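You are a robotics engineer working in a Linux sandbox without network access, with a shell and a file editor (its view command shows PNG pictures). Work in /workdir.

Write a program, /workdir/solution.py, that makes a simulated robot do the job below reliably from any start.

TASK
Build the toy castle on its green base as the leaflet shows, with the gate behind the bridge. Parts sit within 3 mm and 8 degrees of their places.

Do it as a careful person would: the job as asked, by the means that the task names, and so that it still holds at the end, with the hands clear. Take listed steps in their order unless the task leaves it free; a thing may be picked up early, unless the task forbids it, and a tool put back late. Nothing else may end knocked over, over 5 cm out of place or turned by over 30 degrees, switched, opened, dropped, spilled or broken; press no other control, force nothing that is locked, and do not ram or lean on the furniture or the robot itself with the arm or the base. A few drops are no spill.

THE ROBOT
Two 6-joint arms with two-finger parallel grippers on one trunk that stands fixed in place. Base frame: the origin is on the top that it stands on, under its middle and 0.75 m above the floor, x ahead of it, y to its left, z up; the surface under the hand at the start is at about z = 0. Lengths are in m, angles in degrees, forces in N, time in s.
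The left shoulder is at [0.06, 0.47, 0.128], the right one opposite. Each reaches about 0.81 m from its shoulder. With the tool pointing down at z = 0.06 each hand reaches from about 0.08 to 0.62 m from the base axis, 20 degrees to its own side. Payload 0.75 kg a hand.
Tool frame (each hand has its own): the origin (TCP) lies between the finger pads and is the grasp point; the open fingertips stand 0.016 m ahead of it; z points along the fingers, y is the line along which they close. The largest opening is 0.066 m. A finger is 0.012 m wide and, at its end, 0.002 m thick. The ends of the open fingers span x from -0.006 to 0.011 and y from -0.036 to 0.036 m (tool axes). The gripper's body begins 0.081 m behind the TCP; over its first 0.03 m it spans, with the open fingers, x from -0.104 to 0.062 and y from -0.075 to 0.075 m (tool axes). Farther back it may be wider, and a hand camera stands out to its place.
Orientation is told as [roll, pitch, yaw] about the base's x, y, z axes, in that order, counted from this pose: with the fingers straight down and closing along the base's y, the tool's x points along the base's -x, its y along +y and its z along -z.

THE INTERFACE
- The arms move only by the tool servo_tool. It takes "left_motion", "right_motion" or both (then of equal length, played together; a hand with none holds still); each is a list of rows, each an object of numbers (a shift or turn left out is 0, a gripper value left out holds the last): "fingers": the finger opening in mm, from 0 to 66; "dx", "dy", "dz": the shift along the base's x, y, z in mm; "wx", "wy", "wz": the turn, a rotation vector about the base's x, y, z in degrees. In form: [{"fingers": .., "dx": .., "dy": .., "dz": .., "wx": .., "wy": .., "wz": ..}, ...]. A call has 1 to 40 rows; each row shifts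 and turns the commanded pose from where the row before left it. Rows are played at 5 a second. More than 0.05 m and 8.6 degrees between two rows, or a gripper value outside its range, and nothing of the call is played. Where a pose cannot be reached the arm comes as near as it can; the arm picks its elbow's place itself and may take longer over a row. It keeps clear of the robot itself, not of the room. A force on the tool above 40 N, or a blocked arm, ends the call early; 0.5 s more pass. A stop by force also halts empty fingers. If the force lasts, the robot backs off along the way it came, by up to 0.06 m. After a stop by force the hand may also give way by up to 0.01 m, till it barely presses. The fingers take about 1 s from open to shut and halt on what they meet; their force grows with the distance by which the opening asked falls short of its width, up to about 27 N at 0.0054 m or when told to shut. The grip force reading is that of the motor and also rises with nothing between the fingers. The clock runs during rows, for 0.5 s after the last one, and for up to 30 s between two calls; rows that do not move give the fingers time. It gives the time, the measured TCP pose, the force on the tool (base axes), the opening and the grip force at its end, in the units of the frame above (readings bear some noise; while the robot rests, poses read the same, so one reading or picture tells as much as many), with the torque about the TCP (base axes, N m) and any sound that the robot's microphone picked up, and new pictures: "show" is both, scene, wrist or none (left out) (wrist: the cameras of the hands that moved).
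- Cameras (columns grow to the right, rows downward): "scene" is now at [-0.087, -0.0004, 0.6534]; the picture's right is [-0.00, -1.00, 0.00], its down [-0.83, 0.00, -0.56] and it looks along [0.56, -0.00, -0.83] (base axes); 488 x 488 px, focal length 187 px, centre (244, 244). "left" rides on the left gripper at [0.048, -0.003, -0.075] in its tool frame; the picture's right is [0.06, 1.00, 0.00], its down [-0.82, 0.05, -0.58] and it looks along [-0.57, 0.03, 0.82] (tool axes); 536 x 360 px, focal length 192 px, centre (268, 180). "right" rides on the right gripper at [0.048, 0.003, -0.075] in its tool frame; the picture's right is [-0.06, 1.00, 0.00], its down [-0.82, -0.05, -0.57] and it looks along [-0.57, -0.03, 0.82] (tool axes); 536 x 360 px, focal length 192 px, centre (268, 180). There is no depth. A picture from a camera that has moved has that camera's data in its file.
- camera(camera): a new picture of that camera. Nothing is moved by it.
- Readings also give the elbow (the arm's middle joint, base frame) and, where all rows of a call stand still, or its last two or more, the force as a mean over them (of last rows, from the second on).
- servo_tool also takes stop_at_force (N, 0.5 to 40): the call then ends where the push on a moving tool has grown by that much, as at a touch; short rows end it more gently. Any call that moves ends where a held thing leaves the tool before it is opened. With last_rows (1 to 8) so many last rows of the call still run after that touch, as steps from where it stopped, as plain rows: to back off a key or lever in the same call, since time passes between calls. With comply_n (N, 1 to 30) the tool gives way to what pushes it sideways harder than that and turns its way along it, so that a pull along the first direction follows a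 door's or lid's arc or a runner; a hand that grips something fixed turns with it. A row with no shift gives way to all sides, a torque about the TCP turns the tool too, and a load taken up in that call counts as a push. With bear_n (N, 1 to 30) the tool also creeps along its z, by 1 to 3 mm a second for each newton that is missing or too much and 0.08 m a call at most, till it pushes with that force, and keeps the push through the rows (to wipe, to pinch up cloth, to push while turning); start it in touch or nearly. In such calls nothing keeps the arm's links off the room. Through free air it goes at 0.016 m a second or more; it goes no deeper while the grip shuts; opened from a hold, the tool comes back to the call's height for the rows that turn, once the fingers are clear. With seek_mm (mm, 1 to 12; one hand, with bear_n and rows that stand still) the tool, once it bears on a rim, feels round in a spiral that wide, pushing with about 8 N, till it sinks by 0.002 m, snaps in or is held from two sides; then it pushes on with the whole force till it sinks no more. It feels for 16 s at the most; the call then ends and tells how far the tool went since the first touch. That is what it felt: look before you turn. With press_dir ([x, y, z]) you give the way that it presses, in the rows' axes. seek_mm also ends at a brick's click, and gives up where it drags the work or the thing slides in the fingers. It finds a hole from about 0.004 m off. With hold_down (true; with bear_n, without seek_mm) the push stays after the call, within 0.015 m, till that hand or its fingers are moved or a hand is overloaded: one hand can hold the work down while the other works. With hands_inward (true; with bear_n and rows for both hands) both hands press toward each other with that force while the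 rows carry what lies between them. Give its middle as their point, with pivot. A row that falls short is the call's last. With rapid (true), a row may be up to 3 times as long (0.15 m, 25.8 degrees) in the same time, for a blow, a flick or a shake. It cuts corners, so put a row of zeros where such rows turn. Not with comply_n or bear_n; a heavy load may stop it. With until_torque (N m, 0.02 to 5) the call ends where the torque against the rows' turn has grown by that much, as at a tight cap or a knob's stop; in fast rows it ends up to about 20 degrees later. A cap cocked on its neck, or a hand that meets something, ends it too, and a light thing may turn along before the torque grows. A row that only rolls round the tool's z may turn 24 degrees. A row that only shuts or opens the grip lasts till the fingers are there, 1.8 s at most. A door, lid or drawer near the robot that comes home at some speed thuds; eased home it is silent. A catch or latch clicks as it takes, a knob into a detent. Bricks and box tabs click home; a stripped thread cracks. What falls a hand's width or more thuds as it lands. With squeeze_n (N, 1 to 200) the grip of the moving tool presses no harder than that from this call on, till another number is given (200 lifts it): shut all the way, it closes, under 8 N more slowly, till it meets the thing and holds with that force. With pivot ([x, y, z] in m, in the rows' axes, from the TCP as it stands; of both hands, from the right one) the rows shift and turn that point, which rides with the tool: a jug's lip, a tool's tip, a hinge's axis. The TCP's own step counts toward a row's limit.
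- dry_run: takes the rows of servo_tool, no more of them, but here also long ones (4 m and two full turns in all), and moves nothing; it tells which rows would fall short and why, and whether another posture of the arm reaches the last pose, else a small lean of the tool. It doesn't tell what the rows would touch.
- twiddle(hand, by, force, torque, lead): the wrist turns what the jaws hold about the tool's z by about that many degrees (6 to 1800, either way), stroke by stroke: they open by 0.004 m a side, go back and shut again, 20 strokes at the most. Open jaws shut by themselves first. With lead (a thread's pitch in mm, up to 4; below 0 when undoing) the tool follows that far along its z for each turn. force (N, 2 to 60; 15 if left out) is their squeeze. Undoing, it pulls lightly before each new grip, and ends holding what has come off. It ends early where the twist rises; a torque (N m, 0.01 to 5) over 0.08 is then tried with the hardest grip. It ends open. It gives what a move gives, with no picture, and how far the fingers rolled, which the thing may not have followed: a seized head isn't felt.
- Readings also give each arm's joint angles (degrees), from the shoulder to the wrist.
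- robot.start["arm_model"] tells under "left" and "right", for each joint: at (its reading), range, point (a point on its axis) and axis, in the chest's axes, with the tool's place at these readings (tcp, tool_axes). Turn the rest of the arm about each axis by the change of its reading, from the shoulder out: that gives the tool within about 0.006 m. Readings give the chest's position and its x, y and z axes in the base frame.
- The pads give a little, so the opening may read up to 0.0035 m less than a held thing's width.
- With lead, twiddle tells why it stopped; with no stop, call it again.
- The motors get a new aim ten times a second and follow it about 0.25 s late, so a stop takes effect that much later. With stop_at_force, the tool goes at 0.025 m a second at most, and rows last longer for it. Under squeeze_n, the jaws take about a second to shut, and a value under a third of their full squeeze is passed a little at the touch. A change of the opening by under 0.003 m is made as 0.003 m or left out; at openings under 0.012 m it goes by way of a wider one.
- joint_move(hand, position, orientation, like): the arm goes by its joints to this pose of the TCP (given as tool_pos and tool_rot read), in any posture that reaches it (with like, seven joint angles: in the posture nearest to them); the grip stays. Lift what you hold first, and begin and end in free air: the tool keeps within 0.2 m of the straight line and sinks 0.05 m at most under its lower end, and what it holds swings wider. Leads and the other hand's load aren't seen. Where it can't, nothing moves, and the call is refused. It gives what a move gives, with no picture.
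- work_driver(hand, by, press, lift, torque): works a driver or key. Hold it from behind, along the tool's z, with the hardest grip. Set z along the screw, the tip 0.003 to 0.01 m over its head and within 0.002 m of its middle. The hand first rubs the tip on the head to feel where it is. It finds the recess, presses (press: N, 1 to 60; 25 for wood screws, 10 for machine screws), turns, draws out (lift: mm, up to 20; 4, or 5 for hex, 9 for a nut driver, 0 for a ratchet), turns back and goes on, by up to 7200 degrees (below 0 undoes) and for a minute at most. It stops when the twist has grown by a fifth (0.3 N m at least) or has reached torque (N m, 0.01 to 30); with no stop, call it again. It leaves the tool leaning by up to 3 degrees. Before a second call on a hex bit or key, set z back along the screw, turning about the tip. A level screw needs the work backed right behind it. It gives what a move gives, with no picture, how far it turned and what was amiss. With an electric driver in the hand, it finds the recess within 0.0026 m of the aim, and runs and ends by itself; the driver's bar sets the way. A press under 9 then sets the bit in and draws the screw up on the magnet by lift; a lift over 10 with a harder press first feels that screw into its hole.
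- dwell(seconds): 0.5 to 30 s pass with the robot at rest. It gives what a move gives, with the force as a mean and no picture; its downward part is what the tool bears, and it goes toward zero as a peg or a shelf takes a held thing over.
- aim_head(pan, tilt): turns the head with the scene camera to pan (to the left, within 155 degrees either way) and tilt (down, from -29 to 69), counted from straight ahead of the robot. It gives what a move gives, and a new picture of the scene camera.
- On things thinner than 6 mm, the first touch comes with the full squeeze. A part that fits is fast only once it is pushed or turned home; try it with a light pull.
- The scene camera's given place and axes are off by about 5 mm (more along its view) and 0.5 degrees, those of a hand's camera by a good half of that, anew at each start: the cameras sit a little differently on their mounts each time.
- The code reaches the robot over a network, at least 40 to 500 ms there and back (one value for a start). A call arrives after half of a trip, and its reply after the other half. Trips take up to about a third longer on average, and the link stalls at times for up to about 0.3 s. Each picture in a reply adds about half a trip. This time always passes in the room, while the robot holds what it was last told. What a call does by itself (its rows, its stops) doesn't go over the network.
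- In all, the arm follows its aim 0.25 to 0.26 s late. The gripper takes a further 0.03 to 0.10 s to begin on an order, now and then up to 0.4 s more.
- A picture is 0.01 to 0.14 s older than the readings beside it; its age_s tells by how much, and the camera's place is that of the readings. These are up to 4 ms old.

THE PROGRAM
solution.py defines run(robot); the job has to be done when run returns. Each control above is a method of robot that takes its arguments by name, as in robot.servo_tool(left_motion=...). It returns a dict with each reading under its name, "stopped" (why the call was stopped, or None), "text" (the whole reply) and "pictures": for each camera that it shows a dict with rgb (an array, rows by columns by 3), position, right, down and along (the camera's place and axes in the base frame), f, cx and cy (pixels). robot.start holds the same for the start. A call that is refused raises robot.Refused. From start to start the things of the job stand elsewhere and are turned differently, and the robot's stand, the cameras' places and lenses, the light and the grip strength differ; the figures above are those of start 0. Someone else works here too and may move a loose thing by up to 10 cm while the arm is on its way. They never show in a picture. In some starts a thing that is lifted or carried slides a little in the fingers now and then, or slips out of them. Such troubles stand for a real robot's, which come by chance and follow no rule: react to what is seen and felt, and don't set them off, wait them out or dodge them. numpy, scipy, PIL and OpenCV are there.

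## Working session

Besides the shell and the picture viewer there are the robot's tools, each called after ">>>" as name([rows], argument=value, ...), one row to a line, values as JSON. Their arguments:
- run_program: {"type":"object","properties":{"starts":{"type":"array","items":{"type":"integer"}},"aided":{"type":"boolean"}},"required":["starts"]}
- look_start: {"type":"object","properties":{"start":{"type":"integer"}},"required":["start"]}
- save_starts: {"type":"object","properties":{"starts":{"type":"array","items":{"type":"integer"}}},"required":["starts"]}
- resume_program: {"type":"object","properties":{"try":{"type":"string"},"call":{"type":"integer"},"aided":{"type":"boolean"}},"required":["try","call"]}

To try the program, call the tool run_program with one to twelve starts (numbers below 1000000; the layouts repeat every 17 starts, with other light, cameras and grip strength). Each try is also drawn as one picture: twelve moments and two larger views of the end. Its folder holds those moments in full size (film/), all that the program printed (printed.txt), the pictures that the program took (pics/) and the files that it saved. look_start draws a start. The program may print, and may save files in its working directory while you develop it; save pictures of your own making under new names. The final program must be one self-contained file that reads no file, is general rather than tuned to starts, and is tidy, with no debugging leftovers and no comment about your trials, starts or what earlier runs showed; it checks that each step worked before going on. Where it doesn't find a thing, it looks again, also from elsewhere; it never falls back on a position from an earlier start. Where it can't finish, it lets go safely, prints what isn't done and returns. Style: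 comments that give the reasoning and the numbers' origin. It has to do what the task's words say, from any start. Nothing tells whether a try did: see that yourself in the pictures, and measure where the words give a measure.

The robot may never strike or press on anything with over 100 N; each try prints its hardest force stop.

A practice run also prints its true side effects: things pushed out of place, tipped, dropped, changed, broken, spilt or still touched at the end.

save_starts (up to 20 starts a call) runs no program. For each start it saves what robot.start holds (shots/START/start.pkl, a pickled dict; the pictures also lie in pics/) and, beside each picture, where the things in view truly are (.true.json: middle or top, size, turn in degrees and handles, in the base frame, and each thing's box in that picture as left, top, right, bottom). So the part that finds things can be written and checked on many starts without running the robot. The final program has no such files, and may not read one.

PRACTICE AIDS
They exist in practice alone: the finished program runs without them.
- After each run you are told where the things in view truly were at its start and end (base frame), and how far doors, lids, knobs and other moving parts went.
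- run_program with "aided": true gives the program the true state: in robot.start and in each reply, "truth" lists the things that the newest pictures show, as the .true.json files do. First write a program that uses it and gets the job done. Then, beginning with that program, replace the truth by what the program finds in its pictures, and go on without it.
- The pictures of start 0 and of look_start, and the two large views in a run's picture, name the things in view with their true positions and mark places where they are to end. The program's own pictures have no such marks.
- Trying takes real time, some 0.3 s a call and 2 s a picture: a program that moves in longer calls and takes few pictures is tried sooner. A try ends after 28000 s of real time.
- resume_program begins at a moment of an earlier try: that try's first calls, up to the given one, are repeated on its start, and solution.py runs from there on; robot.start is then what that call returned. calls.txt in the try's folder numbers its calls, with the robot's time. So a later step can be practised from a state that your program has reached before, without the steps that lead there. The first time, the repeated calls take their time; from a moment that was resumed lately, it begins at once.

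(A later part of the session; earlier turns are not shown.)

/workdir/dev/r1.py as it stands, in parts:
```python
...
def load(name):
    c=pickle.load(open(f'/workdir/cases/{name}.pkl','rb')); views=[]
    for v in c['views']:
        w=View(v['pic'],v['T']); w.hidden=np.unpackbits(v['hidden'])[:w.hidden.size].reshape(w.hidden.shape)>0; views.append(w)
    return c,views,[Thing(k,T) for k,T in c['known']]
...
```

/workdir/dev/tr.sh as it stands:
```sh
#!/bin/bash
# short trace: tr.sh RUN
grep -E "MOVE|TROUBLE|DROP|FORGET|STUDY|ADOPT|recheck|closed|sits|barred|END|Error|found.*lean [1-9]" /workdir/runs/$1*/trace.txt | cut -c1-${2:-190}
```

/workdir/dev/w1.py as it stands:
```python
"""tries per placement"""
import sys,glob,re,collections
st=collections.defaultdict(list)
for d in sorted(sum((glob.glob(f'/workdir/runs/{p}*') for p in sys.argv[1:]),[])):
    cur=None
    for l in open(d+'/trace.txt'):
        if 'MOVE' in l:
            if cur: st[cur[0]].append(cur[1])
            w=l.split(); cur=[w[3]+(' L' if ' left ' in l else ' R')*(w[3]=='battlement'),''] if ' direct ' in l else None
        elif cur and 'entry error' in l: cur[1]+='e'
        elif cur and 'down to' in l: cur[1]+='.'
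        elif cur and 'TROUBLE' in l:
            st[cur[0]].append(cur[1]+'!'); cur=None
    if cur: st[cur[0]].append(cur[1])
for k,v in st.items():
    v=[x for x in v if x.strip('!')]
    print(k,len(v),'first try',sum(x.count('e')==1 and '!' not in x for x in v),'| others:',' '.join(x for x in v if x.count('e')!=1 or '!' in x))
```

>>> run_program(starts=[28,19,20,33], aided=true)

```text
start 28: the program ran to its end; ended at 5402 s after 2209 calls; force stops 0; side effects: none; picture: runs/026_start28/film.png
truly, at the start (base frame, m): castle base middle [0.352, 0.013, 0.013], turned -90.0 degrees; grey tower middle [0.164, 0.116, 0.035], turned -65.0 degrees; cream turret middle [0.291, 0.215, 0.035], turned -61.0 degrees; brown roof middle [0.318, -0.212, 0.05], turned -55.0 degrees; grey tower middle [0.174, 0.275, 0.035], turned 50.0 degrees; cream turret middle [0.334, 0.316, 0.035], turned -103.0 degrees; brown roof middle [0.323, -0.332, 0.05], turned -60.0 degrees; grey tower middle [0.251, 0.438, 0.035], turned 147.0 degrees; cream turret middle [0.367, 0.421, 0.035], turned -79.0 degrees; brown roof middle [0.43, -0.465, 0.05], turned -32.0 degrees; beige gate middle [0.127, -0.137, 0.029], turned -56.0 degrees; grey battlement middle [0.224, -0.242, 0.029], turned -72.0 degrees; grey battlement middle [0.176, -0.357, 0.029], turned -68.0 degrees; white keep middle [0.419, 0.219, 0.07], turned -108.0 degrees; red flag middle [0.518, 0.254, 0.035], turned -63.0 degrees; brown bridge middle [0.466, -0.183, 0.009], turned -117.0 degrees
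truly, at the end (base frame, m): castle base middle [0.353, 0.012, 0.013], turned -90.0 degrees; grey tower middle [0.312, 0.082, 0.047], turned -90.0 degrees; cream turret middle [0.31, -0.061, 0.109], turned -90.0 degrees; brown roof middle [0.318, -0.212, 0.05], turned -55.0 degrees; grey tower middle [0.434, 0.012, 0.047], turned 150.0 degrees; cream turret middle [0.31, 0.086, 0.109], turned -30.0 degrees; brown roof middle [0.323, -0.332, 0.05], turned -60.0 degrees; grey tower middle [0.312, -0.058, 0.047], turned 30.0 degrees; cream turret middle [0.438, 0.012, 0.109], turned -90.0 degrees; brown roof middle [0.43, -0.465, 0.05], turned -32.0 degrees; beige gate middle [0.31, 0.011, 0.041], turned -90.0 degrees; grey battlement middle [0.374, -0.025, 0.041], turned -150.0 degrees; grey battlement middle [0.374, 0.049, 0.041], turned -30.0 degrees; white keep middle [0.346, 0.038, 0.086], turned -95.0 degrees; brown bridge middle [0.272, 0.012, 0.021], turned -90.0 degrees
Trouble: the flag has not stayed in its place.
Trouble: out of place: keep.
Trouble: not to be found: keep, flag.
Trouble: not to be found: keep, flag.
Trouble: not to be found: keep.
Trouble: not to be found: keep, flag.
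Trouble: not to be found: keep, flag.
Trouble: not to be found: keep, flag.
Trouble: not to be found: keep, flag.
Trouble: not to be found: keep, flag.
Trouble: not to be found: keep, flag.
Trouble: not to be found: keep, flag.
Not done: keep, flag, roof, roof, roof

start 19: the program ran to its end; ended at 1150 s after 666 calls; force stops 0; side effects: none; picture: runs/026_start19/film.png
truly, at the start (base frame, m): castle base middle [0.369, 0.009, 0.013], turned -89.0 degrees; grey tower middle [0.154, 0.165, 0.035], turned -77.0 degrees; cream turret middle [0.311, 0.21, 0.035], turned -64.0 degrees; brown roof middle [0.319, -0.222, 0.05], turned -69.0 degrees; grey tower middle [0.166, 0.317, 0.035], turned 11.0 degrees; cream turret middle [0.294, 0.299, 0.035], turned -94.0 degrees; brown roof middle [0.323, -0.332, 0.05], turned -60.0 degrees; grey tower middle [0.249, 0.43, 0.035], turned 162.0 degrees; cream turret middle [0.369, 0.416, 0.035], turned -83.0 degrees; brown roof middle [0.419, -0.48, 0.05], turned -86.0 degrees; beige gate middle [0.116, -0.039, 0.029], turned -68.0 degrees; grey battlement middle [0.215, -0.291, 0.029], turned -58.0 degrees; grey battlement middle [0.135, -0.301, 0.029], turned -99.0 degrees; white keep middle [0.459, 0.209, 0.07], turned -87.0 degrees; red flag middle [0.439, 0.282, 0.035], turned -123.0 degrees; brown bridge middle [0.422, -0.208, 0.009], turned -113.0 degrees
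truly, at the end (base frame, m): castle base middle [0.37, 0.007, 0.013], turned -88.0 degrees; grey tower middle [0.327, 0.076, 0.047], turned -88.0 degrees; cream turret middle [0.455, 0.01, 0.109], turned 152.0 degrees; brown roof middle [0.329, -0.069, 0.169], turned -118.0 degrees; grey tower middle [0.451, 0.01, 0.047], turned 152.0 degrees; cream turret middle [0.329, -0.068, 0.109], turned -148.0 degrees; brown roof middle [0.455, 0.011, 0.169], turned -118.0 degrees; grey tower middle [0.332, -0.064, 0.047], turned 32.0 degrees; cream turret middle [0.325, 0.079, 0.109], turned 32.0 degrees; brown roof middle [0.325, 0.079, 0.169], turned -118.0 degrees; beige gate middle [0.327, 0.006, 0.041], turned -88.0 degrees; grey battlement middle [0.392, -0.029, 0.041], turned 32.0 degrees; grey battlement middle [0.39, 0.044, 0.041], turned -28.0 degrees; white keep middle [0.37, 0.008, 0.082], turned -148.0 degrees; red flag middle [0.37, -0.002, 0.175], turned -87.0 degrees; brown bridge middle [0.289, 0.005, 0.021], turned -88.0 degrees
Trouble: stopped in row 6 (right hand): the held thing left the tool; the commanded pose is now the measured one.
The castle is built.

start 20: the program ran to its end; ended at 1250 s after 840 calls; force stops 0; side effects: none; picture: runs/026_start20/film.png
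truly, at the start (base frame, m): castle base middle [0.321, 0.009, 0.013], turned -93.0 degrees; grey tower middle [0.12, 0.095, 0.035], turned -56.0 degrees; cream turret middle [0.244, 0.23, 0.035], turned -64.0 degrees; brown roof middle [0.316, -0.211, 0.05], turned -60.0 degrees; grey tower middle [0.138, 0.308, 0.035], turned 34.0 degrees; cream turret middle [0.337, 0.263, 0.035], turned -89.0 degrees; brown roof middle [0.307, -0.332, 0.05], turned -64.0 degrees; grey tower middle [0.25, 0.373, 0.035], turned 127.0 degrees; cream turret middle [0.378, 0.391, 0.035], turned -103.0 degrees; brown roof middle [0.427, -0.467, 0.05], turned -76.0 degrees; beige gate middle [0.144, -0.103, 0.029], turned -66.0 degrees; grey battlement middle [0.146, -0.233, 0.029], turned -96.0 degrees; grey battlement middle [0.2, -0.432, 0.029], turned -67.0 degrees; white keep middle [0.427, 0.209, 0.07], turned -85.0 degrees; red flag middle [0.496, 0.203, 0.035], turned -77.0 degrees; brown bridge middle [0.429, -0.197, 0.009], turned -92.0 degrees
truly, at the end (base frame, m): castle base middle [0.321, 0.009, 0.013], turned -93.0 degrees; grey tower middle [0.402, 0.005, 0.047], turned 145.0 degrees; cream turret middle [0.274, -0.062, 0.109], turned -94.0 degrees; brown roof middle [0.273, -0.061, 0.169], turned -124.0 degrees; grey tower middle [0.284, 0.081, 0.047], turned -93.0 degrees; cream turret middle [0.283, 0.084, 0.109], turned 147.0 degrees; brown roof middle [0.282, 0.084, 0.169], turned -124.0 degrees; grey tower middle [0.276, -0.059, 0.047], turned 26.0 degrees; cream turret middle [0.406, 0.004, 0.109], turned 26.0 degrees; brown roof middle [0.406, 0.005, 0.169], turned -124.0 degrees; beige gate middle [0.279, 0.012, 0.041], turned -93.0 degrees; grey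 battlement middle [0.34, -0.029, 0.041], turned -152.0 degrees; grey battlement middle [0.345, 0.045, 0.041], turned -33.0 degrees; white keep middle [0.321, 0.009, 0.082], turned -153.0 degrees; red flag middle [0.32, 0.0, 0.175], turned -92.0 degrees; brown bridge middle [0.241, 0.014, 0.021], turned -93.0 degrees
Trouble: the turret is not where the fingers are to shut.
Trouble: stopped in row 6 (right hand): the held thing left the tool; the commanded pose is now the measured one.
Trouble: stopped in row 9 (right hand): the held thing left the tool; the commanded pose is now the measured one.
The castle is built.

start 33: the program ran to its end; ended at 933 s after 606 calls; force stops 0; side effects: none; picture: runs/026_start33/film.png
truly, at the start (base frame, m): castle base middle [0.326, 0.009, 0.013], turned -93.0 degrees; grey tower middle [0.22, 0.213, 0.035], turned -94.0 degrees; cream turret middle [0.336, 0.22, 0.035], turned -83.0 degrees; brown roof middle [0.328, -0.204, 0.05], turned -72.0 degrees; grey tower middle [0.169, 0.316, 0.035], turned 29.0 degrees; cream turret middle [0.329, 0.333, 0.035], turned -111.0 degrees; brown roof middle [0.3, -0.325, 0.05], turned -68.0 degrees; grey tower middle [0.246, 0.431, 0.035], turned 147.0 degrees; cream turret middle [0.475, 0.358, 0.035], turned -100.0 degrees; brown roof middle [0.393, -0.45, 0.05], turned -80.0 degrees; beige gate middle [0.166, -0.096, 0.029], turned -100.0 degrees; grey battlement middle [0.159, -0.272, 0.029], turned -55.0 degrees; grey battlement middle [0.203, -0.461, 0.029], turned -57.0 degrees; white keep middle [0.507, 0.149, 0.07], turned -97.0 degrees; red flag middle [0.43, 0.202, 0.035], turned -104.0 degrees; brown bridge middle [0.464, -0.197, 0.009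], turned -105.0 degrees
truly, at the end (base frame, m): castle base middle [0.327, 0.008, 0.013], turned -93.0 degrees; grey tower middle [0.29, 0.08, 0.047], turned -93.0 degrees; cream turret middle [0.28, -0.063, 0.109], turned -153.0 degrees; brown roof middle [0.28, -0.063, 0.169], turned -123.0 degrees; grey tower middle [0.408, 0.004, 0.047], turned 147.0 degrees; cream turret middle [0.288, 0.083, 0.109], turned -33.0 degrees; brown roof middle [0.287, 0.084, 0.169], turned -123.0 degrees; grey tower middle [0.282, -0.059, 0.047], turned 27.0 degrees; cream turret middle [0.412, 0.003, 0.109], turned -93.0 degrees; brown roof middle [0.413, 0.003, 0.169], turned -123.0 degrees; beige gate middle [0.284, 0.011, 0.041], turned -93.0 degrees; grey battlement middle [0.346, -0.029, 0.041], turned 27.0 degrees; grey battlement middle [0.349, 0.044, 0.041], turned -33.0 degrees; white keep middle [0.327, 0.008, 0.082], turned -93.0 degrees; red flag middle [0.326, -0.001, 0.175], turned -92.0 degrees; brown bridge middle [0.247, 0.013, 0.021], turned -93.0 degrees
Trouble: things are not where they were, near the tower.
The castle is built.
```

```bash
cd /workdir && python dev/w1.py 026; bash dev/tr.sh 026_start28 | sed -n 1,200p | grep -n -A28 "MOVE flag" | head -60
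```

```text
tower 12 first try 12 | others: 
gate 4 first try 4 | others: 
battlement R 4 first try 2 | others: e.e.e..e.e.e.e.. e.e..
battlement L 4 first try 2 | others: e.e.. e.e..
keep 4 first try 3 | others: e.e.e.
bridge 4 first try 4 | others: 
turret 12 first try 10 | others: e.e.e.e.e. e.e.
flag 4 first try 3 | others: e.e.e.!
roof 9 first try 9 | others: 
41: 466  653.5 MOVE flag lean 0>0 start pitch [15. -0.] w 14.5 left direct cost 2.0 from [514.54 271.55   0.  ] to [355.44  17.49 139.99] pitch [15.08 -0.  ] grip cost 0
42- 476  667.2  closed 14.1 14.5 17.0
43- 521  721.5   FORGET flag [356.63  20.23 139.9 ]
44- 521  721.5 TROUBLE the flag has not stayed in its place 
45- 542  754.6   STUDY flag 150 [12] at [344.45 -24.96  47.44] up [0.   0.15 0.99] low 11.1
46- 550  777.2   sits turret [-0.13  0.33  0.07  0.04  0.02  0.06] (2.0 6.1 -0.2 | 1.1) (3.0 6.8 0.1 | 1.1)
47- 550  777.2   sits turret [-0.42  0.09 -0.03 -0.    0.03  0.08] (4.4 5.6 -0.1 | 1.1) (3.0 6.8 0.1 | 1.1)
48- 550  777.2   sits turret [ 0.39 -0.57  0.01 -0.06  0.04 -0.  ] (3.3 7.9 -0.1 | 1.1) (3.0 6.8 0.1 | 1.1)
49- 550  777.2   sits bridge [-0.73  0.07 -0.01  0.07  0.    0.11] (3.2 5.4 0.0 | 1.2) (3.0 6.8 0.1 | 1.1)
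50- 565  801.1   FORGET keep [355.97  18.86  12.08]
51- 578  820.7   recheck flag [348.69 -14.77  13.32] 0.25 -> 0.00 tint 0.36 [0. 0. 0. 0. 0. 0.]
52- 578  820.7   FORGET flag [348.69 -14.77  13.32]
53- 578  820.7   sits battlement [-0.45  0.46 -0.36  0.09  0.14  0.02] (1.8 7.2 -0.3 | 1.0) (2.7 6.5 0.1 | 1.0)
54- 579  820.7   sits battlement [-0.73  0.54 -0.18  0.03  0.05 -0.6 ] (2.8 7.6 -0.0 | 0.4) (2.6 6.4 0.1 | 1.0)
55- 583  825.8   sits gate [-0.38  0.3  -0.4   0.12 -0.07  1.22] (2.5 6.9 -0.3 | 2.3) (2.4 6.4 0.1 | 1.1)
56- 583  825.8 TROUBLE out of place: keep 
57- 604  867.1   STUDY keep 150 nothing
58- 604  867.1   STUDY flag 150 nothing
59- 618  924.0   STUDY keep 150 nothing
60- 618  924.0   STUDY flag 150 nothing
61- 624  959.9   found keep [ 503.5  -128.58   20.96] 0 lean 90 15 (157.5 -166.6 10.0 | 5.2)
62- 630  975.7   recheck keep [ 503.5  -128.58   20.96] 0.14 -> 0.00 tint 0.80 [0. 0. 0. 0. 0. 0.]
63- 636  987.1   STUDY keep 35 nothing
64- 645 1015.0   found keep [493.27 -66.1   24.66] -6 lean 92 28 (147.3 -104.1 13.7 | -1.0)
65- 651 1030.9   recheck keep [493.27 -66.1   24.66] 0.23 -> 0.00 tint 0.90 [0. 0. 0. 0. 0. 0.]
66- 657 1042.2   STUDY keep 35 nothing
67- 657 1042.2   STUDY keep 150 nothing
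68- 657 1042.2   STUDY flag 150 [51] at [344.97 -24.06  48.37] up [0.01 0.18 0.98] low 11.7
69- 687 1129.8   recheck flag [348.29 -14.87  13.86] 0.15 -> 0.00 tint 0.07 [0. 0. 0. 0. 0. 0.]
```

View /workdir/runs/026_start28/film.png

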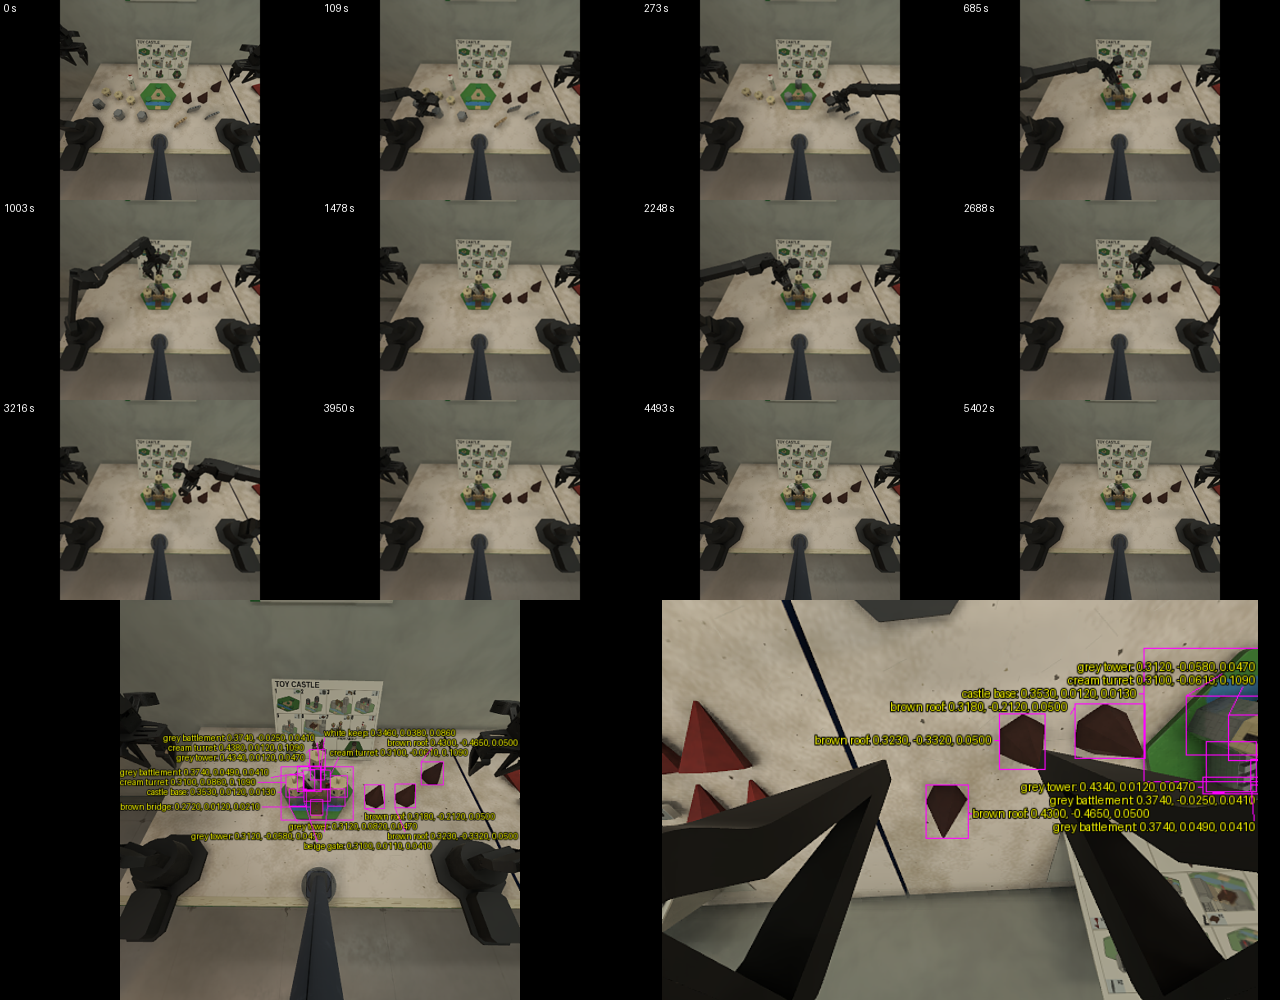

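```bash
cd /workdir && awk '$1>=466 && $1<=521' runs/026_start28/trace.txt | grep -v "   study\|   rumm" | cut -c1-230; cat dev/v1.py | head -50
```

```text
 466  653.5 MOVE flag lean 0>0 start pitch [15. -0.] w 14.5 left direct cost 2.0 from [514.54 271.55   0.  ] to [355.44  17.49 139.99] pitch [15.08 -0.  ] grip cost 0
 471  660.5  look left moved [-0.14  1.84  1.78 -0.4   0.04 -0.1 ] base:0.73/233(2.6 5.7 0.1 | 1.4) flag:0.70/138
 471  660.5   tint 0.90447265625 miss 1.936479267238869 opening 47.0
 474  663.1  look left moved [ 0.65 -1.91 -1.84 -0.   -0.01  0.41] flag:0.78/473
 474  663.1   tint 0.7288179524739583 miss 3.019579928138807 opening 47.0
 475  664.6    settle [ 0.74  0.39 -0.77  0.07  0.1   0.17] drag [ 0.01 -0.26  0.46  0.13 -0.26  0.02] [-0.04 -0.31  0.47  0.08  0.08 -0.06]
 475  664.6  grasp error [ 0.74  0.39 -0.77  0.07  0.1   0.17] (1.3 8.1 0.0 | 0.4)
 476  667.2  closed 14.1 14.5 17.0
 480  672.6  look left moved [ 0.86  0.53 -0.03  0.21 -0.21  0.4 ] base:0.93/480(2.9 6.3 0.1 | 1.4) keep:0.73/443 towe:0.66/158 towe:0.61/202 turr:0.82/337 turr:0.76/305 brid:0.93/201 batt:0.83/257 gate:0.88/178 flag*:0.82/373(3.6
 480  672.6  hover error [ -0.5    1.03 -14.61  -0.7   -0.22  -1.54]
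 481  674.6    settle [-0.17  0.08  0.19 -0.02  0.3  -0.05] drag [ 0.12 -0.27  0.81 -0.04 -0.16  0.12] [ 0.03 -0.54  0.45 -0.04 -0.03  0.03]
 482  674.6  look left moved [ 0.39  0.23 -0.01 -0.01 -0.04  0.01] base:0.92/509(2.9 6.2 0.1 | 1.4) keep:0.76/464 towe:0.67/190 towe:0.66/216 turr:0.83/435 turr:0.85/322 brid:0.94/219 batt:0.87/270 gate:0.88/202 flag*:0.88/355(4.1
 482  674.6  hover error [-0.01  1.63 -0.31 -0.1   0.09 -0.04]
 483  676.4    settle [-0.23  0.02 -0.25  0.24 -0.02 -0.04] drag [ 0.11 -0.21  0.79  0.04 -0.03  0.11] [-0.01 -0.53  0.35 -0.02 -0.01  0.01]
 483  676.4  entry error [-0.22  0.13 -0.25  0.24 -0.02 -0.04] aside [0. 0. 0.]
 485  678.8  down to 0 left [-1.17  1.54 -3.17  0.64  0.39 -0.17]
 486  678.8  look left moved [ 0.17 -0.17  0.12  0.04  0.08 -0.05] base:0.94/492(3.0 6.1 0.1 | 1.4) keep:0.71/461 towe:0.68/219 towe:0.61/229 turr:0.86/489 turr:0.88/326 brid:0.96/233 batt:0.88/296 gate:0.92/241 flag*:0.84/371(0.4
 486  678.8  is at 0 [-0.26  1.35  5.87 18.81  5.91 -1.36]
 488  681.0  look left moved [ 0.31  0.   -0.28 -0.06  0.03 -0.05] base:0.94/508(3.0 6.2 0.1 | 1.4) keep:0.10/473 towe:0.65/182 towe:0.64/190 turr:0.77/387 turr:0.75/339 brid:0.95/196 batt:0.37/228 gate:0.86/189 flag*:0.83/377(0.8
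 488  681.0  look left moved [ 0.33  0.02 -0.29 -0.04 -0.   -0.05] base:0.94/510(3.2 6.3 0.1 | 1.4) towe:0.60/216 towe:0.65/209 turr:0.78/383 turr:0.76/341 brid:0.95/196 gate:0.85/190 flag*:0.84/379(0.8 17.5 10.9 | 0.9)
 488  681.0  hover error [ -0.02  -0.57 -12.81 -18.74  -6.14   1.4 ]
 490  685.0    settle [-0.75  0.45  3.06 -0.11 -0.05 -0.11] drag [ 0.11 -0.38  0.78  0.    0.12  0.12] [-0.02 -0.56  0.31 -0.03  0.02  0.05]
 491  685.0  look left moved [-0.53 -0.1  -0.03  0.14 -0.14  0.06] base:0.99/283(2.8 6.8 0.1 | 1.3) keep:0.08/627 towe:0.63/323 towe:0.70/382 turr:0.86/637 turr:0.90/579 batt:0.30/126 batt:0.55/92 gate:0.97/107 flag*:0.88/376(3.3 
 491  685.0  look left moved [-0.54 -0.07 -0.03  0.11 -0.17  0.06] base:1.00/281(2.9 6.7 0.1 | 1.2) towe:0.57/369 towe:0.71/380 turr:0.87/639 turr:0.90/596 batt:0.54/91 gate:0.97/107 flag*:0.88/376(3.3 7.4 -0.0 | 0.2)
 491  685.0  hover error [-0.27  1.98  2.13 -0.32 -0.1   0.03]
 492  686.9    settle [-0.61 -1.06  0.19 -0.22 -0.07  0.  ] drag [ 0.1  -0.38  0.79 -0.03 -0.02  0.12] [-0.08 -0.56  0.35 -0.04 -0.01  0.02]
 493  688.3    settle [-0.62 -1.07  0.2  -0.25  0.01 -0.06] drag [ 0.06 -0.38  0.79 -0.14 -0.14  0.16] [-0.09 -0.56  0.37 -0.06 -0.03  0.03]
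 494  689.6    settle [ 0.05 -0.17  0.41 -0.25  0.01 -0.06] drag [ 0.09 -0.4   0.8  -0.31 -0.23  0.19] [-0.08 -0.58  0.42 -0.09 -0.05  0.18]
 494  689.6  entry error [-0.06 -0.36  0.43 -0.25  0.01 -0.06] aside [0.1  0.08 0.  ]
 495  691.6  down to 0 left [-0.13  1.09 -4.44  0.3   0.26 -0.25]
 496  691.6  look left moved [-0.17  0.1  -0.11  0.13 -0.03 -0.18] base:1.00/297(2.9 7.1 0.1 | 1.3) keep:0.11/632 towe:0.56/357 towe:0.68/391 turr:0.89/651 turr:0.89/629 batt:0.20/154 batt:0.12/103 gate:0.90/127 flag*:0.87/366(3.2
 496  691.6  look left moved [-0.15  0.13 -0.1   0.1  -0.03 -0.16] base:1.00/301(2.9 7.0 0.1 | 1.3) towe:0.54/378 towe:0.67/393 turr:0.89/646 turr:0.89/609 gate:0.90/126 flag*:0.86/376(3.2 6.7 0.3 | 0.4)
 496  691.6  is at 0 [ 0.23 -2.97  5.31 -0.37 -0.12  0.14]
 498  693.7  look left moved [-0.15 -0.38 -0.17  0.05 -0.01  0.01] base:1.00/206(2.9 7.1 0.1 | 1.3) keep:0.10/650 towe:0.61/309 towe:0.72/349 turr:0.88/629 turr:0.91/604 batt:0.48/76 batt:0.72/79 gate:0.94/88 flag*:0.88/371(3.0 6.
 498  693.7  look left moved [-0.15 -0.39 -0.16  0.06 -0.01  0.01] base:1.00/209(3.0 7.2 0.1 | 1.3) towe:0.59/308 towe:0.73/362 turr:0.88/626 turr:0.91/604 batt:0.48/76 batt:0.74/74 gate:0.97/85 flag*:0.87/379(3.0 6.7 0.3 | 0.3)
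 498  693.7  hover error [ 1.08  6.1  -6.2   0.26 -0.53 -0.03]
 499  695.6    settle [ 1.59  1.64 -0.19 -0.01 -0.01  0.13] drag [ 0.12 -0.44  0.82 -0.33 -0.26  0.22] [ 0.06 -0.59  0.5  -0.17 -0.06  0.31]
 500  695.6  look left moved [ 0.1   0.41  0.02  0.06 -0.01  0.03] base:1.00/255(2.9 7.4 0.1 | 1.3) keep:0.10/637 towe:0.58/323 towe:0.70/360 turr:0.86/635 turr:0.90/582 batt:0.37/123 batt:0.43/92 gate:0.92/82 flag*:0.88/368(3.3 6
 500  695.6  look left moved [ 0.1   0.41  0.03  0.03 -0.02  0.03] base:1.00/251(2.9 7.2 0.1 | 1.3) towe:0.55/347 towe:0.69/376 turr:0.86/642 turr:0.89/581 batt:0.42/98 gate:0.92/82 flag*:0.87/379(3.3 6.7 0.3 | 0.1)
 500  695.6  look left moved [ 0.11  0.41  0.02  0.04 -0.02  0.03] base:1.00/254(2.9 7.3 0.1 | 1.3) towe:0.56/347 towe:0.69/378 turr:0.86/640 turr:0.90/582 gate:0.92/82 flag*:0.87/379(3.3 6.7 0.3 | 0.1)
 500  695.6  hover error [ 1.77  3.25 -1.22  0.05 -0.15  0.21]
 501  697.6    settle [-0.43  0.22 -0.99  0.18  0.02 -0.28] drag [ 0.12 -0.41  0.82 -0.36 -0.21  0.25] [ 0.06 -0.58  0.52 -0.2  -0.04  0.48]
 502  697.6  look left moved [-0.16 -0.43 -0.01  0.01  0.05  0.  ] base:1.00/248(2.7 7.4 0.1 | 1.4) keep:0.12/644 towe:0.61/329 towe:0.70/366 turr:0.85/617 turr:0.91/584 batt:0.39/118 batt:0.53/79 gate:0.97/87 flag*:0.87/371(3.2 6
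 502  697.6  look left moved [-0.15 -0.42  0.05 -0.01  0.02  0.  ] base:1.00/245(2.9 7.2 0.1 | 1.3) towe:0.58/363 towe:0.70/363 turr:0.87/619 turr:0.89/588 batt:0.52/96 gate:0.95/83 flag*:0.87/379(3.2 6.6 -0.1 | 0.5)
 502  697.6  hover error [-0.24  2.38 -1.79  0.24 -0.26 -0.18]
 503  699.5    settle [-0.19 -0.21 -0.28 -0.19 -0.17 -0.12] drag [ 0.12 -0.45  0.85 -0.38 -0.41  0.28] [ 0.05 -0.59  0.66 -0.28 -0.08  0.62]
 503  699.5  entry error [ 0.03 -0.23 -0.26 -0.19 -0.17 -0.12] aside [-0.15 -0.06  0.  ]
 505  701.7  down to 0 left [-0.02 -0.16  0.02  0.18  0.08  0.15]
 506  701.7  look left moved [ 0.06  0.21  0.21 -0.01  0.01 -0.01] base:0.99/334(3.0 7.3 0.1 | 1.4) keep:0.11/645 towe:0.53/381 towe:0.71/406 turr:0.88/674 turr:0.90/589 batt:0.22/153 batt:0.13/97 gate:0.89/153 flag*:0.83/379(3.9 
 506  701.7  look left moved [ 0.06  0.22  0.22 -0.02  0.03 -0.  ] base:0.97/341(2.9 7.3 0.1 | 1.4) towe:0.50/406 towe:0.72/407 turr:0.88/664 turr:0.90/592 gate:0.89/151 flag*:0.83/379(3.9 6.4 -0.2 | 0.2)
 506  701.7  is at 0 [-0.14 -1.61  0.81 -0.31  0.02 -0.18]
 510  706.3  look left moved [-0.25 -0.17 -0.23  0.02 -0.03  0.04] base:1.00/312(2.7 7.2 0.1 | 1.4) keep:0.13/450 towe:0.71/264 towe:0.73/258 turr:0.82/396 flag:0.05/225(18.6 42.8 127.9 | -9.8) turr:0.85/403 batt:0.72/139 batt:0.3
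 510  706.3  look left moved [-0.24 -0.16 -0.23 -0.01 -0.01  0.05] base:1.00/312(2.7 7.1 0.1 | 1.4) towe:0.71/260 towe:0.73/257 turr:0.81/397 turr:0.85/408 batt:0.70/140 gate:0.89/110
 514  711.1  look left moved [-1.84 -0.1  -0.19 -0.06 -0.04  0.14] base:0.88/571(2.6 7.0 0.1 | 1.5) keep:0.20/187 towe:0.45/87 towe:0.83/94 towe:0.59/108 turr:0.74/122 turr:0.84/194 flag:0.10/106(18.4 42.6 127.9 | -9.7) turr:0.83/
 514  711.1  look left moved [-1.84 -0.11 -0.18 -0.05 -0.05  0.13] base:0.89/577(2.7 7.1 0.1 | 1.5) towe:0.46/86 towe:0.83/97 towe:0.59/111 turr:0.75/122 turr:0.86/194 turr:0.81/156 brid:0.79/121
 521  721.5  look right moved [ 0.55 -2.32 -0.83  0.15  0.03  0.73] base:0.93/541(2.8 7.2 0.1 | 1.5) keep:0.17/161 towe:0.59/91 towe:0.62/128 towe:0.65/90 turr:0.74/158 turr:0.65/141 flag:0.05/105(18.4 42.8 127.9 | -9.6) turr:0.83
 521  721.5  look right moved [ 0.57 -2.33 -0.88  0.17  0.04  0.72] base:0.93/543(2.7 7.3 0.1 | 1.5) towe:0.58/88 towe:0.62/128 towe:0.66/90 turr:0.75/156 turr:0.66/143 turr:0.84/187 brid:0.72/116
 521  721.5   FORGET flag [356.63  20.23 139.9 ]
 521  721.5 TROUBLE the flag has not stayed in its place 
"""overlays of the looks at some calls: v1.py RUN call call ..."""
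from off import *
from rl import *
r=sys.argv[1]; calls=list(map(int,sys.argv[2:])); ims=[]
os.environ['TRACE']='0'
def hook(S,arm,view,q):
    if DEV['call'] in calls and DEV['call'] not in seen:
        seen.add(DEV['call']); ims.append(overlay(view,[S.base,*S.parts],sc=int(os.environ.get('SC',2)) )); cv2.putText(ims[-1].copy(),str(DEV['call']),(5,20),0,0.7,(255,0,0),2)
seen=set()
for c in calls:
    if c not in seen: replay(r,c+1,hook)
ims=[cv2.resize(np.ascontiguousarray(i),None,fx=0.75,fy=0.75,interpolation=cv2.INTER_AREA) for i in ims]
ld.sheet(ims,'/workdir/tmp/a.png',2)
```

```bash
cd /workdir && cat dev/v2.py; python - <<'EOF'
import pickle,numpy as np
np.set_printoptions(precision=2,suppress=True,linewidth=200)
L=pickle.load(open('runs/026_start28/log.pkl','rb'))
for i in range(481,490):
    n,kw,r=L[i]
    if n=='servo_tool':
        rows=list(kw.values())[0]
        print(i,n,'F',r['left_ft_force'],'pos',r['left_tool_pos'],r['left_tool_rot'],'w',r['left_grip_width'], r['text'][:160].replace('\n',' '))
        print('    ',[tuple(round(x.get(k,0),1) for k in ('dx','dy','dz')) for x in rows])
    elif n=='camera':
        for t in r.get('truth',[]):
            if t['name'] in('white keep','red flag'): print(i,'   ',{k:v for k,v in t.items() if k not in('box','handles')})
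EOF
```

```text
"""raw crops round a point: v2.py RUN x y z half call call ..."""
from off import *
from rl import *
r=sys.argv[1]; p=np.array(list(map(float,sys.argv[2:5]))); h=int(sys.argv[5]); ims=[]
for c in map(int,sys.argv[6:]):
    pic=list(rlog(r)[c][2]['pictures'].values())[0]; im=rgb(r,c); T=camera_pose(pic); l=carry(inverse(T),p); u,v=(np.array([pic['cx'],pic['cy']])+pic['f']*l[:2]/l[2]).astype(int)
    hh=int(h*pic['f']/l[2]); im=np.pad(im,((300,300),(300,300),(0,0)))[v+300-hh:v+300+hh,u+300-hh:u+300+hh]
    im=(255*(im/255)**0.7).astype('u1'); im=cv2.resize(im,(400,400),interpolation=cv2.INTER_CUBIC)[::-1,::-1].copy(); cv2.putText(im,str(c),(5,20),0,0.7,(255,0,0),2); ims.append(im)
ld.sheet(ims,'/workdir/tmp/a.png',4)
481 servo_tool F [1.7, -2.6, 1.1] pos [0.3486, 0.0038, 0.1858] [2.8, -17.0, -74.8] w 0.0141 time_s: 674.6 left_tool_pos: [0.3486, 0.0038, 0.1858] left_tool_rot: [2.8, -17.0, -74.8] left_ft_force: [1.7, -2.6, 1.1] left_wrist_torque: [-0.04, -0.04, -0.03
     [(-0.3, -0.9, -1.5), (-0.2, 0.4, -7.4), (0.0, 0.0, 0.0), (0.0, 0.0, 0.0), (0.1, -1.0, -5.7)]
482     {'name': 'white keep', 'centre': [0.353, 0.011, 0.082], 'size': [0.04, 0.046, 0.14], 'yaw': -90.0, 'tilt': 0, 'foot_top_z': [0.012, 0.152]}
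482     {'name': 'red flag', 'centre': [0.352, 0.0, 0.191], 'size': [0.042, 0.023, 0.07], 'yaw': -89.0, 'tilt': 1, 'foot_top_z': [0.156, 0.227]}
483 servo_tool F [1.3, -2.4, -0.2] pos [0.3484, 0.0035, 0.1862] [2.4, -17.3, -74.7] w 0.0141 time_s: 676.4 left_tool_pos: [0.3484, 0.0035, 0.1862] left_tool_rot: [2.4, -17.3, -74.7] left_ft_force: [1.3, -2.4, -0.2] left_wrist_torque: [-0.08, -0.03, 0.02
     [(-0.5, 0.6, 5.8), (0.0, 0.0, 0.0), (0.0, 0.0, 0.0), (0.2, -1.0, -5.7)]
485 servo_tool F [1.8, -3.8, 1.4] pos [0.3493, 0.0019, 0.1731] [2.7, -17.8, -74.7] w 0.0141 time_s: 678.8 left_tool_pos: [0.3493, 0.0019, 0.1731] left_tool_rot: [2.7, -17.8, -74.7] left_ft_force: [1.8, -3.8, 1.4] left_wrist_torque: [-0.05, -0.07, 0.04]
     [(0.1, -0.0, -4.1), (-0.3, -0.3, -3.3), (0.4, -0.7, -10.0), (-0.0, -0.1, -3.3), (-0.0, -0.1, -3.3), (0.0, 0.0, 0.0), (0.0, 0.0, 0.0), (-0.0, 0.6, 7.8)]
486     {'name': 'white keep', 'centre': [0.353, 0.011, 0.082], 'size': [0.04, 0.046, 0.14], 'yaw': -90.0, 'tilt': 0, 'foot_top_z': [0.012, 0.152]}
486     {'name': 'red flag', 'centre': [0.355, -0.008, 0.176], 'size': [0.042, 0.023, 0.07], 'yaw': -92.0, 'tilt': 19, 'foot_top_z': [0.135, 0.217]}
487 servo_tool F [-2.7, 3.2, -1.9] pos [0.3495, 0.0015, 0.1962] [2.5, -17.7, -74.4] w 0.0141 time_s: 681.0 left_tool_pos: [0.3495, 0.0015, 0.1962] left_tool_rot: [2.5, -17.7, -74.4] left_ft_force: [-2.7, 3.2, -1.9] left_wrist_torque: [-0.16, -0.02, 0.04
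     [(0.8, -2.9, 12.2), (0.2, 0.4, 7.3), (0.4, -0.6, 0.6), (0.0, 0.0, 0.0), (0.0, 0.0, 0.0), (-0.8, 0.7, 5.7)]
488     {'name': 'white keep', 'centre': [0.346, 0.037, 0.086], 'size': [0.04, 0.046, 0.14], 'yaw': -95.0, 'tilt': 22, 'foot_top_z': [0.011, 0.16]}
488     {'name': 'red flag', 'centre': [0.355, -0.008, 0.199], 'size': [0.042, 0.023, 0.07], 'yaw': -92.0, 'tilt': 19, 'foot_top_z': [0.158, 0.24]}
```

```bash
cd /workdir && awk '$1>=584 && $1<=720' runs/026_start28/trace.txt | grep "study keep" | cut -c1-170 | head -40; cat dev/rl.py dev/off.py; ls runs/026_start28/snaps; cd dev && python v2.py 026_start28 346 37 86 110 $(python - <<'EOF'
import pickle
L=pickle.load(open('../runs/026_start28/log.pkl','rb'))
print(*[i for i in range(584,620) if L[i][0]=='camera' and L[i][1]['camera']!='scene'][:8])
EOF
)
```

```text
 604  867.1    study keep q 0.33 ev -81 tint 0.80 at [565.16 179.56  66.76] up [0.73 0.02 0.68] low 4.5 False True
 604  867.1    study keep q 0.38 ev -55 tint 0.78 at [578.84 179.69  73.79] up [0.46 0.01 0.89] low 2.5 False True
 604  867.1    study keep q 0.49 ev 31 tint 0.80 at [574.85 180.75  62.01] up [ 0.57 -0.03  0.82] low -6.6 False True
 604  867.1    study keep q 0.34 ev -80 tint 0.76 at [570.18 179.51  79.47] up [ 0.26 -0.01  0.96] low 6.7 False False
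 604  867.1    study keep q 0.36 ev -58 tint 0.72 at [594.04 178.78 102.72] up [0.47 0.06 0.88] low 31.8 False True
 604  867.1    study keep q 0.34 ev -77 tint 0.81 at [556.61 178.56  76.81] up [0.25 0.   0.97] low 4.1 False False
 618  924.0    study keep q 0.74 ev 317 tint 0.79 at [348.59  45.15  85.83] up [ 0.37 -0.08  0.92] low 13.7 False True
 618  924.0    study keep q 0.76 ev 320 tint 0.75 at [348.58  45.13  85.85] up [-0.12  0.36  0.93] low 13.7 False True
 618  924.0    study keep q 0.74 ev 322 tint 0.76 at [348.59  45.15  85.85] up [ 0.12 -0.36  0.92] low 13.8 False True
 618  924.0    study keep q 0.74 ev 306 tint 0.77 at [348.57  45.14  85.85] up [-0.37  0.08  0.93] low 13.8 False True
 618  924.0    study keep q 0.76 ev 319 tint 0.77 at [348.59  45.14  85.84] up [-0.25 -0.28  0.92] low 13.7 False True
 618  924.0    study keep q 0.31 ev -85 tint 0.70 at [477.72  51.44 152.16] up [-0.01  0.34  0.94] low 80.4 False True
 636  987.1    study keep q 0.43 ev -11 tint 0.88 at [499.87 -59.36  22.64] up [-0.95 -0.32 -0.02] low -0.5 False False
 636  987.1    study keep q 0.27 ev -170 tint 0.65 at [565.35 -66.21  87.18] up [-0.57  0.02  0.82] low 18.5 False False
 636  987.1    study keep q 0.28 ev -154 tint 0.66 at [573.85 -46.33  78.69] up [-0.28  0.4   0.87] low 8.1 False True
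 636  987.1    study keep q 0.32 ev -141 tint 0.66 at [565.53 -46.43  80.84] up [0.27 0.59 0.76] low 14.6 False False
 636  987.1    study keep q 0.15 ev -61 tint 0.84 at [583.39 -70.85  18.86] up [-0.87  0.5   0.03] low 0.0 True True
 636  987.1    study keep q 0.30 ev -132 tint 0.67 at [571.82 -44.87  74.59] up [0.48 0.09 0.87] low 4.0 False True
 636  987.1    study keep q 0.13 ev -65 tint 0.83 at [579.96 -49.97  18.86] up [-0.   -1.    0.03] low -0.0 True True
 657 1042.2    study keep q 0.46 ev 7 tint 0.91 at [493.67   4.84  31.01] up [-0.6  -0.8   0.05] low 7.8 False False
 657 1042.2    study keep q 0.24 ev -151 tint 0.74 at [505.81  68.61  70.69] up [-0.14 -0.35  0.93] low -1.5 False True
 657 1042.2    study keep q 0.27 ev -141 tint 0.76 at [525.93  40.43  72.86] up [0.52 0.07 0.85] low 3.1 False False
 657 1042.2    study keep q 0.27 ev -155 tint 0.76 at [527.01  39.45  70.31] up [ 0.32 -0.38  0.87] low -0.1 False False
 657 1042.2    study keep q 0.21 ev -170 tint 0.76 at [517.68  73.25  70.5 ] up [-0.27 -0.21  0.94] low -1.6 False False
 657 1042.2    study keep q 0.20 ev -191 tint 0.76 at [517.04  59.89  72.81] up [ 0.01 -0.11  0.99] low 1.2 False False
 657 1042.2    study keep q 0.21 ev -184 tint 0.77 at [503.98  65.45  78.31] up [-0.07 -0.45  0.89] low 7.7 False False
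 657 1042.2    study keep q 0.29 ev -124 tint 0.80 at [537.59 103.78  30.95] up [0.72 0.62 0.3 ] low -7.6 False False
 657 1042.2    study keep q 0.82 ev 759 tint 0.82 at [348.81  45.21  85.73] up [ 0.12 -0.36  0.93] low 13.6 False True
 657 1042.2    study keep q 0.37 ev -54 tint 0.78 at [525.96  99.32  31.62] up [-1.    0.03  0.03] low 9.8 False False
 657 1042.2    study keep q 0.36 ev -64 tint 0.84 at [523.05  99.77  32.74] up [-0.28  0.94  0.17] low 2.0 False False
 657 1042.2    study keep q 0.33 ev -106 tint 0.79 at [521.69 100.15  38.84] up [-0.97  0.03  0.23] low 3.7 False False
 657 1042.2    study keep q 0.33 ev -114 tint 0.83 at [517.1  100.4   38.95] up [0.5  0.82 0.27] low 1.0 False False
 705 1164.7    study keep q 0.23 ev -173 tint 0.92 at [448.39 133.14  16.31] up [-0.97 -0.26 -0.01] low -7.0 False False
 705 1164.7    study keep q 0.24 ev -206 tint 0.75 at [600.4  179.03 112.31] up [ 0.41 -0.27  0.87] low 42.6 False True
 705 1164.7    study keep q 0.28 ev -171 tint 0.69 at [599.75 178.49 113.67] up [-0.45  0.26  0.85] low 45.0 False False
 705 1164.7    study keep q 0.26 ev -174 tint 0.86 at [574.2  179.92  68.53] up [-0.44  0.32  0.84] low -0.2 False True
 705 1164.7    study keep q 0.19 ev -220 tint 0.82 at [552.68 181.12  70.  ] up [0. 0. 1.] low -0.0 True True
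 705 1164.7    study keep q 0.21 ev -224 tint 0.88 at [577.45 181.42  83.13] up [-0.38  0.22  0.9 ] low 12.8 False False
 705 1164.7    study keep q 0.23 ev -205 tint 0.76 at [585.38 186.98 116.67] up [ 0.3  -0.02  0.95] low 44.0 False False
"""run logs and offline replay"""
import sys; sys.path.insert(0,'/workdir/dev')
import pickle,cv2,glob,os,numpy as np,functools
def rundir(r): return glob.glob(f'/workdir/runs/{r}*' if isinstance(r,str) else f'/workdir/runs/{int(r):03d}_*')[0]
@functools.cache
def rlog(r): return pickle.load(open(rundir(r)+'/log.pkl','rb'))
@functools.cache
def picmap(r):
    fs=[f for f in sorted(glob.glob(rundir(r)+'/pics/*.png'),key=lambda f:int(os.path.basename(f).split('_')[0]))]
    ns=[n for n,(name,kw,rep) in enumerate(rlog(r)) if n and isinstance(rep,dict) and rep['pictures']]
    return dict(zip(ns[::-1],fs[::-1]))
def first(r):
    t=open(rundir(r)+'/trace.txt').readline().split()[0]; return int(t) if rlog(r)[0][2]['time_s']>1 else 0
def rgb(r,n): return cv2.imread(picmap(r)[n-first(r)])[:,:,::-1].copy()
class Done(BaseException): pass
class Replay:
    """returns the logged replies from call n on"""
    class Refused(Exception): pass
    def __init__(s,r,n=None,stop=10**9):
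        s.r,s.L,s.k0=r,rlog(r),first(r); s.n=s.k0 if n is None else n; s.start=s.L[0][2]; s.stop=stop
    def __getattr__(s,name):
        def call(**kw):
            import off
            if s.n>=s.stop or s.n+1-s.k0>=len(s.L): raise Done('end')
            nm,k,rep=s.L[s.n+1-s.k0]
            if nm!=name: raise Done(f'diverged at {s.n+1}: {name} vs {nm}')
            s.n+=1; off.DEV['call']=s.n
            if isinstance(rep,str): raise s.Refused(rep)
            rep=dict(rep); rep['pictures']={c:{**p,'rgb':rgb(s.r,s.n)} for c,p in rep['pictures'].items()}
            if 'truth' in rep and name=='camera': off.DEV['truth']=[off.truth_pose(t) for t in rep['truth'] if t['name'] in off.KIND]
            return rep
        return call
def replay(r,stop,hook=None):
    """the job as it was after call `stop`; hook(scene,arm,view,fit) runs after each look"""
    import off
    snaps=[f for f in sorted(glob.glob(rundir(r)+'/snaps/*.pkl')) if int(f[-8:-4])<stop]
    old=off.Scene.look
    def look(self,arm,*a,**k):
        out=old(self,arm,*a,**k)
        if hook: hook(self,arm,*out)
        return out
    off.Scene.look=look
    drops={int(l.split()[0]) for l in open(rundir(r)+'/trace.txt') if 'TEST DROP' in l}; plain=off.Arm.play
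    def play(self,rows,**k):
        if off.DEV['call']+1 in drops:
            plain(self,rows[:1]); plain(self,rows[:1]); raise off.Trouble('test drop')
        plain(self,rows,**k)
    off.Arm.play=play
    try:
        if snaps:
            R=Replay(r,int(snaps[-1][-8:-4]),stop); job=off.restore(snaps[-1],R); job.build(False)
        else:
            R=Replay(r,None,stop); job=off.Job(R); job.build()
    except Done as e: print(e)
    except off.Trouble as e: print('Trouble',e)
    finally: off.Scene.look=old; off.Arm.play=plain
    return job
"""offline helpers"""
import sys,os,glob,json,pickle,time
sys.path[:0]=['/workdir/src','/workdir']
os.environ.setdefault('TRACE','1')
import importlib
for m in sorted(glob.glob('/workdir/src/*.py')): last=importlib.import_module(os.path.basename(m)[:-3])
globals().update({k:v for k,v in vars(last).items() if not k.startswith('__')})
import ld

def truth_pose(t):
    k=KIND[t['name']]; c=np.array(t['centre'])*1000; y=t['yaw']
    off={'tower':(3.5,1.5,0),'flag':(9.5,0,0)}.get(k,(0,0,0)); p=c-turn(0,0,y)@off; p[2]=t['foot_top_z'][0]*1000
    return k,pose(p,yaw=y+{'base':90,'tower':30,'turret':90,'keep':90,'bridge':90}.get(k,0))
def start_truth(s):
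    tr={}
    for f in glob.glob(f'/workdir/shots/{s%17}/pics/*.true.json'):
        t=json.load(open(f)); t=t if isinstance(t,list) else t['things']
        for x in t: tr[(x['name'],tuple(x['centre'][:2]))]=x
    return list(tr.values())
def truth_things(tr): return [Thing(*truth_pose(t)) for t in tr if t['name'] in KIND]
def start_of(s): return pickle.load(open(f'/workdir/shots/{s}/start.pkl','rb'))
def overlay(view,bodies,sc=2,flip=True,blockers=None):
    im=view.rgb.copy(); im[view.hidden]=im[view.hidden]*0.7+[0,0,50]
    im=cv2.resize((255*(im.clip(0,255)/255)**0.7).astype('u1'),None,fx=sc,fy=sc,interpolation=cv2.INTER_CUBIC)
    for b in bodies:
        for p in view.edge_points(b,blockers or bodies,3.0)[1]:
            x,y=((p+0.5)*sc-0.5).round().astype(int); im[y:y+1+(sc>2),x:x+1+(sc>2)]=(0,255,255) if b.parent is None or not isinstance(b.parent,Arm) else (255,255,0)
    return im[::-1,::-1] if flip else im
def wrapd(a,m): return (a+m/2)%m-m/2
0051.pkl
0088.pkl
0113.pkl
0142.pkl
0179.pkl
0208.pkl
0238.pkl
0286.pkl
0337.pkl
0373.pkl
0403.pkl
0430.pkl
0463.pkl
```

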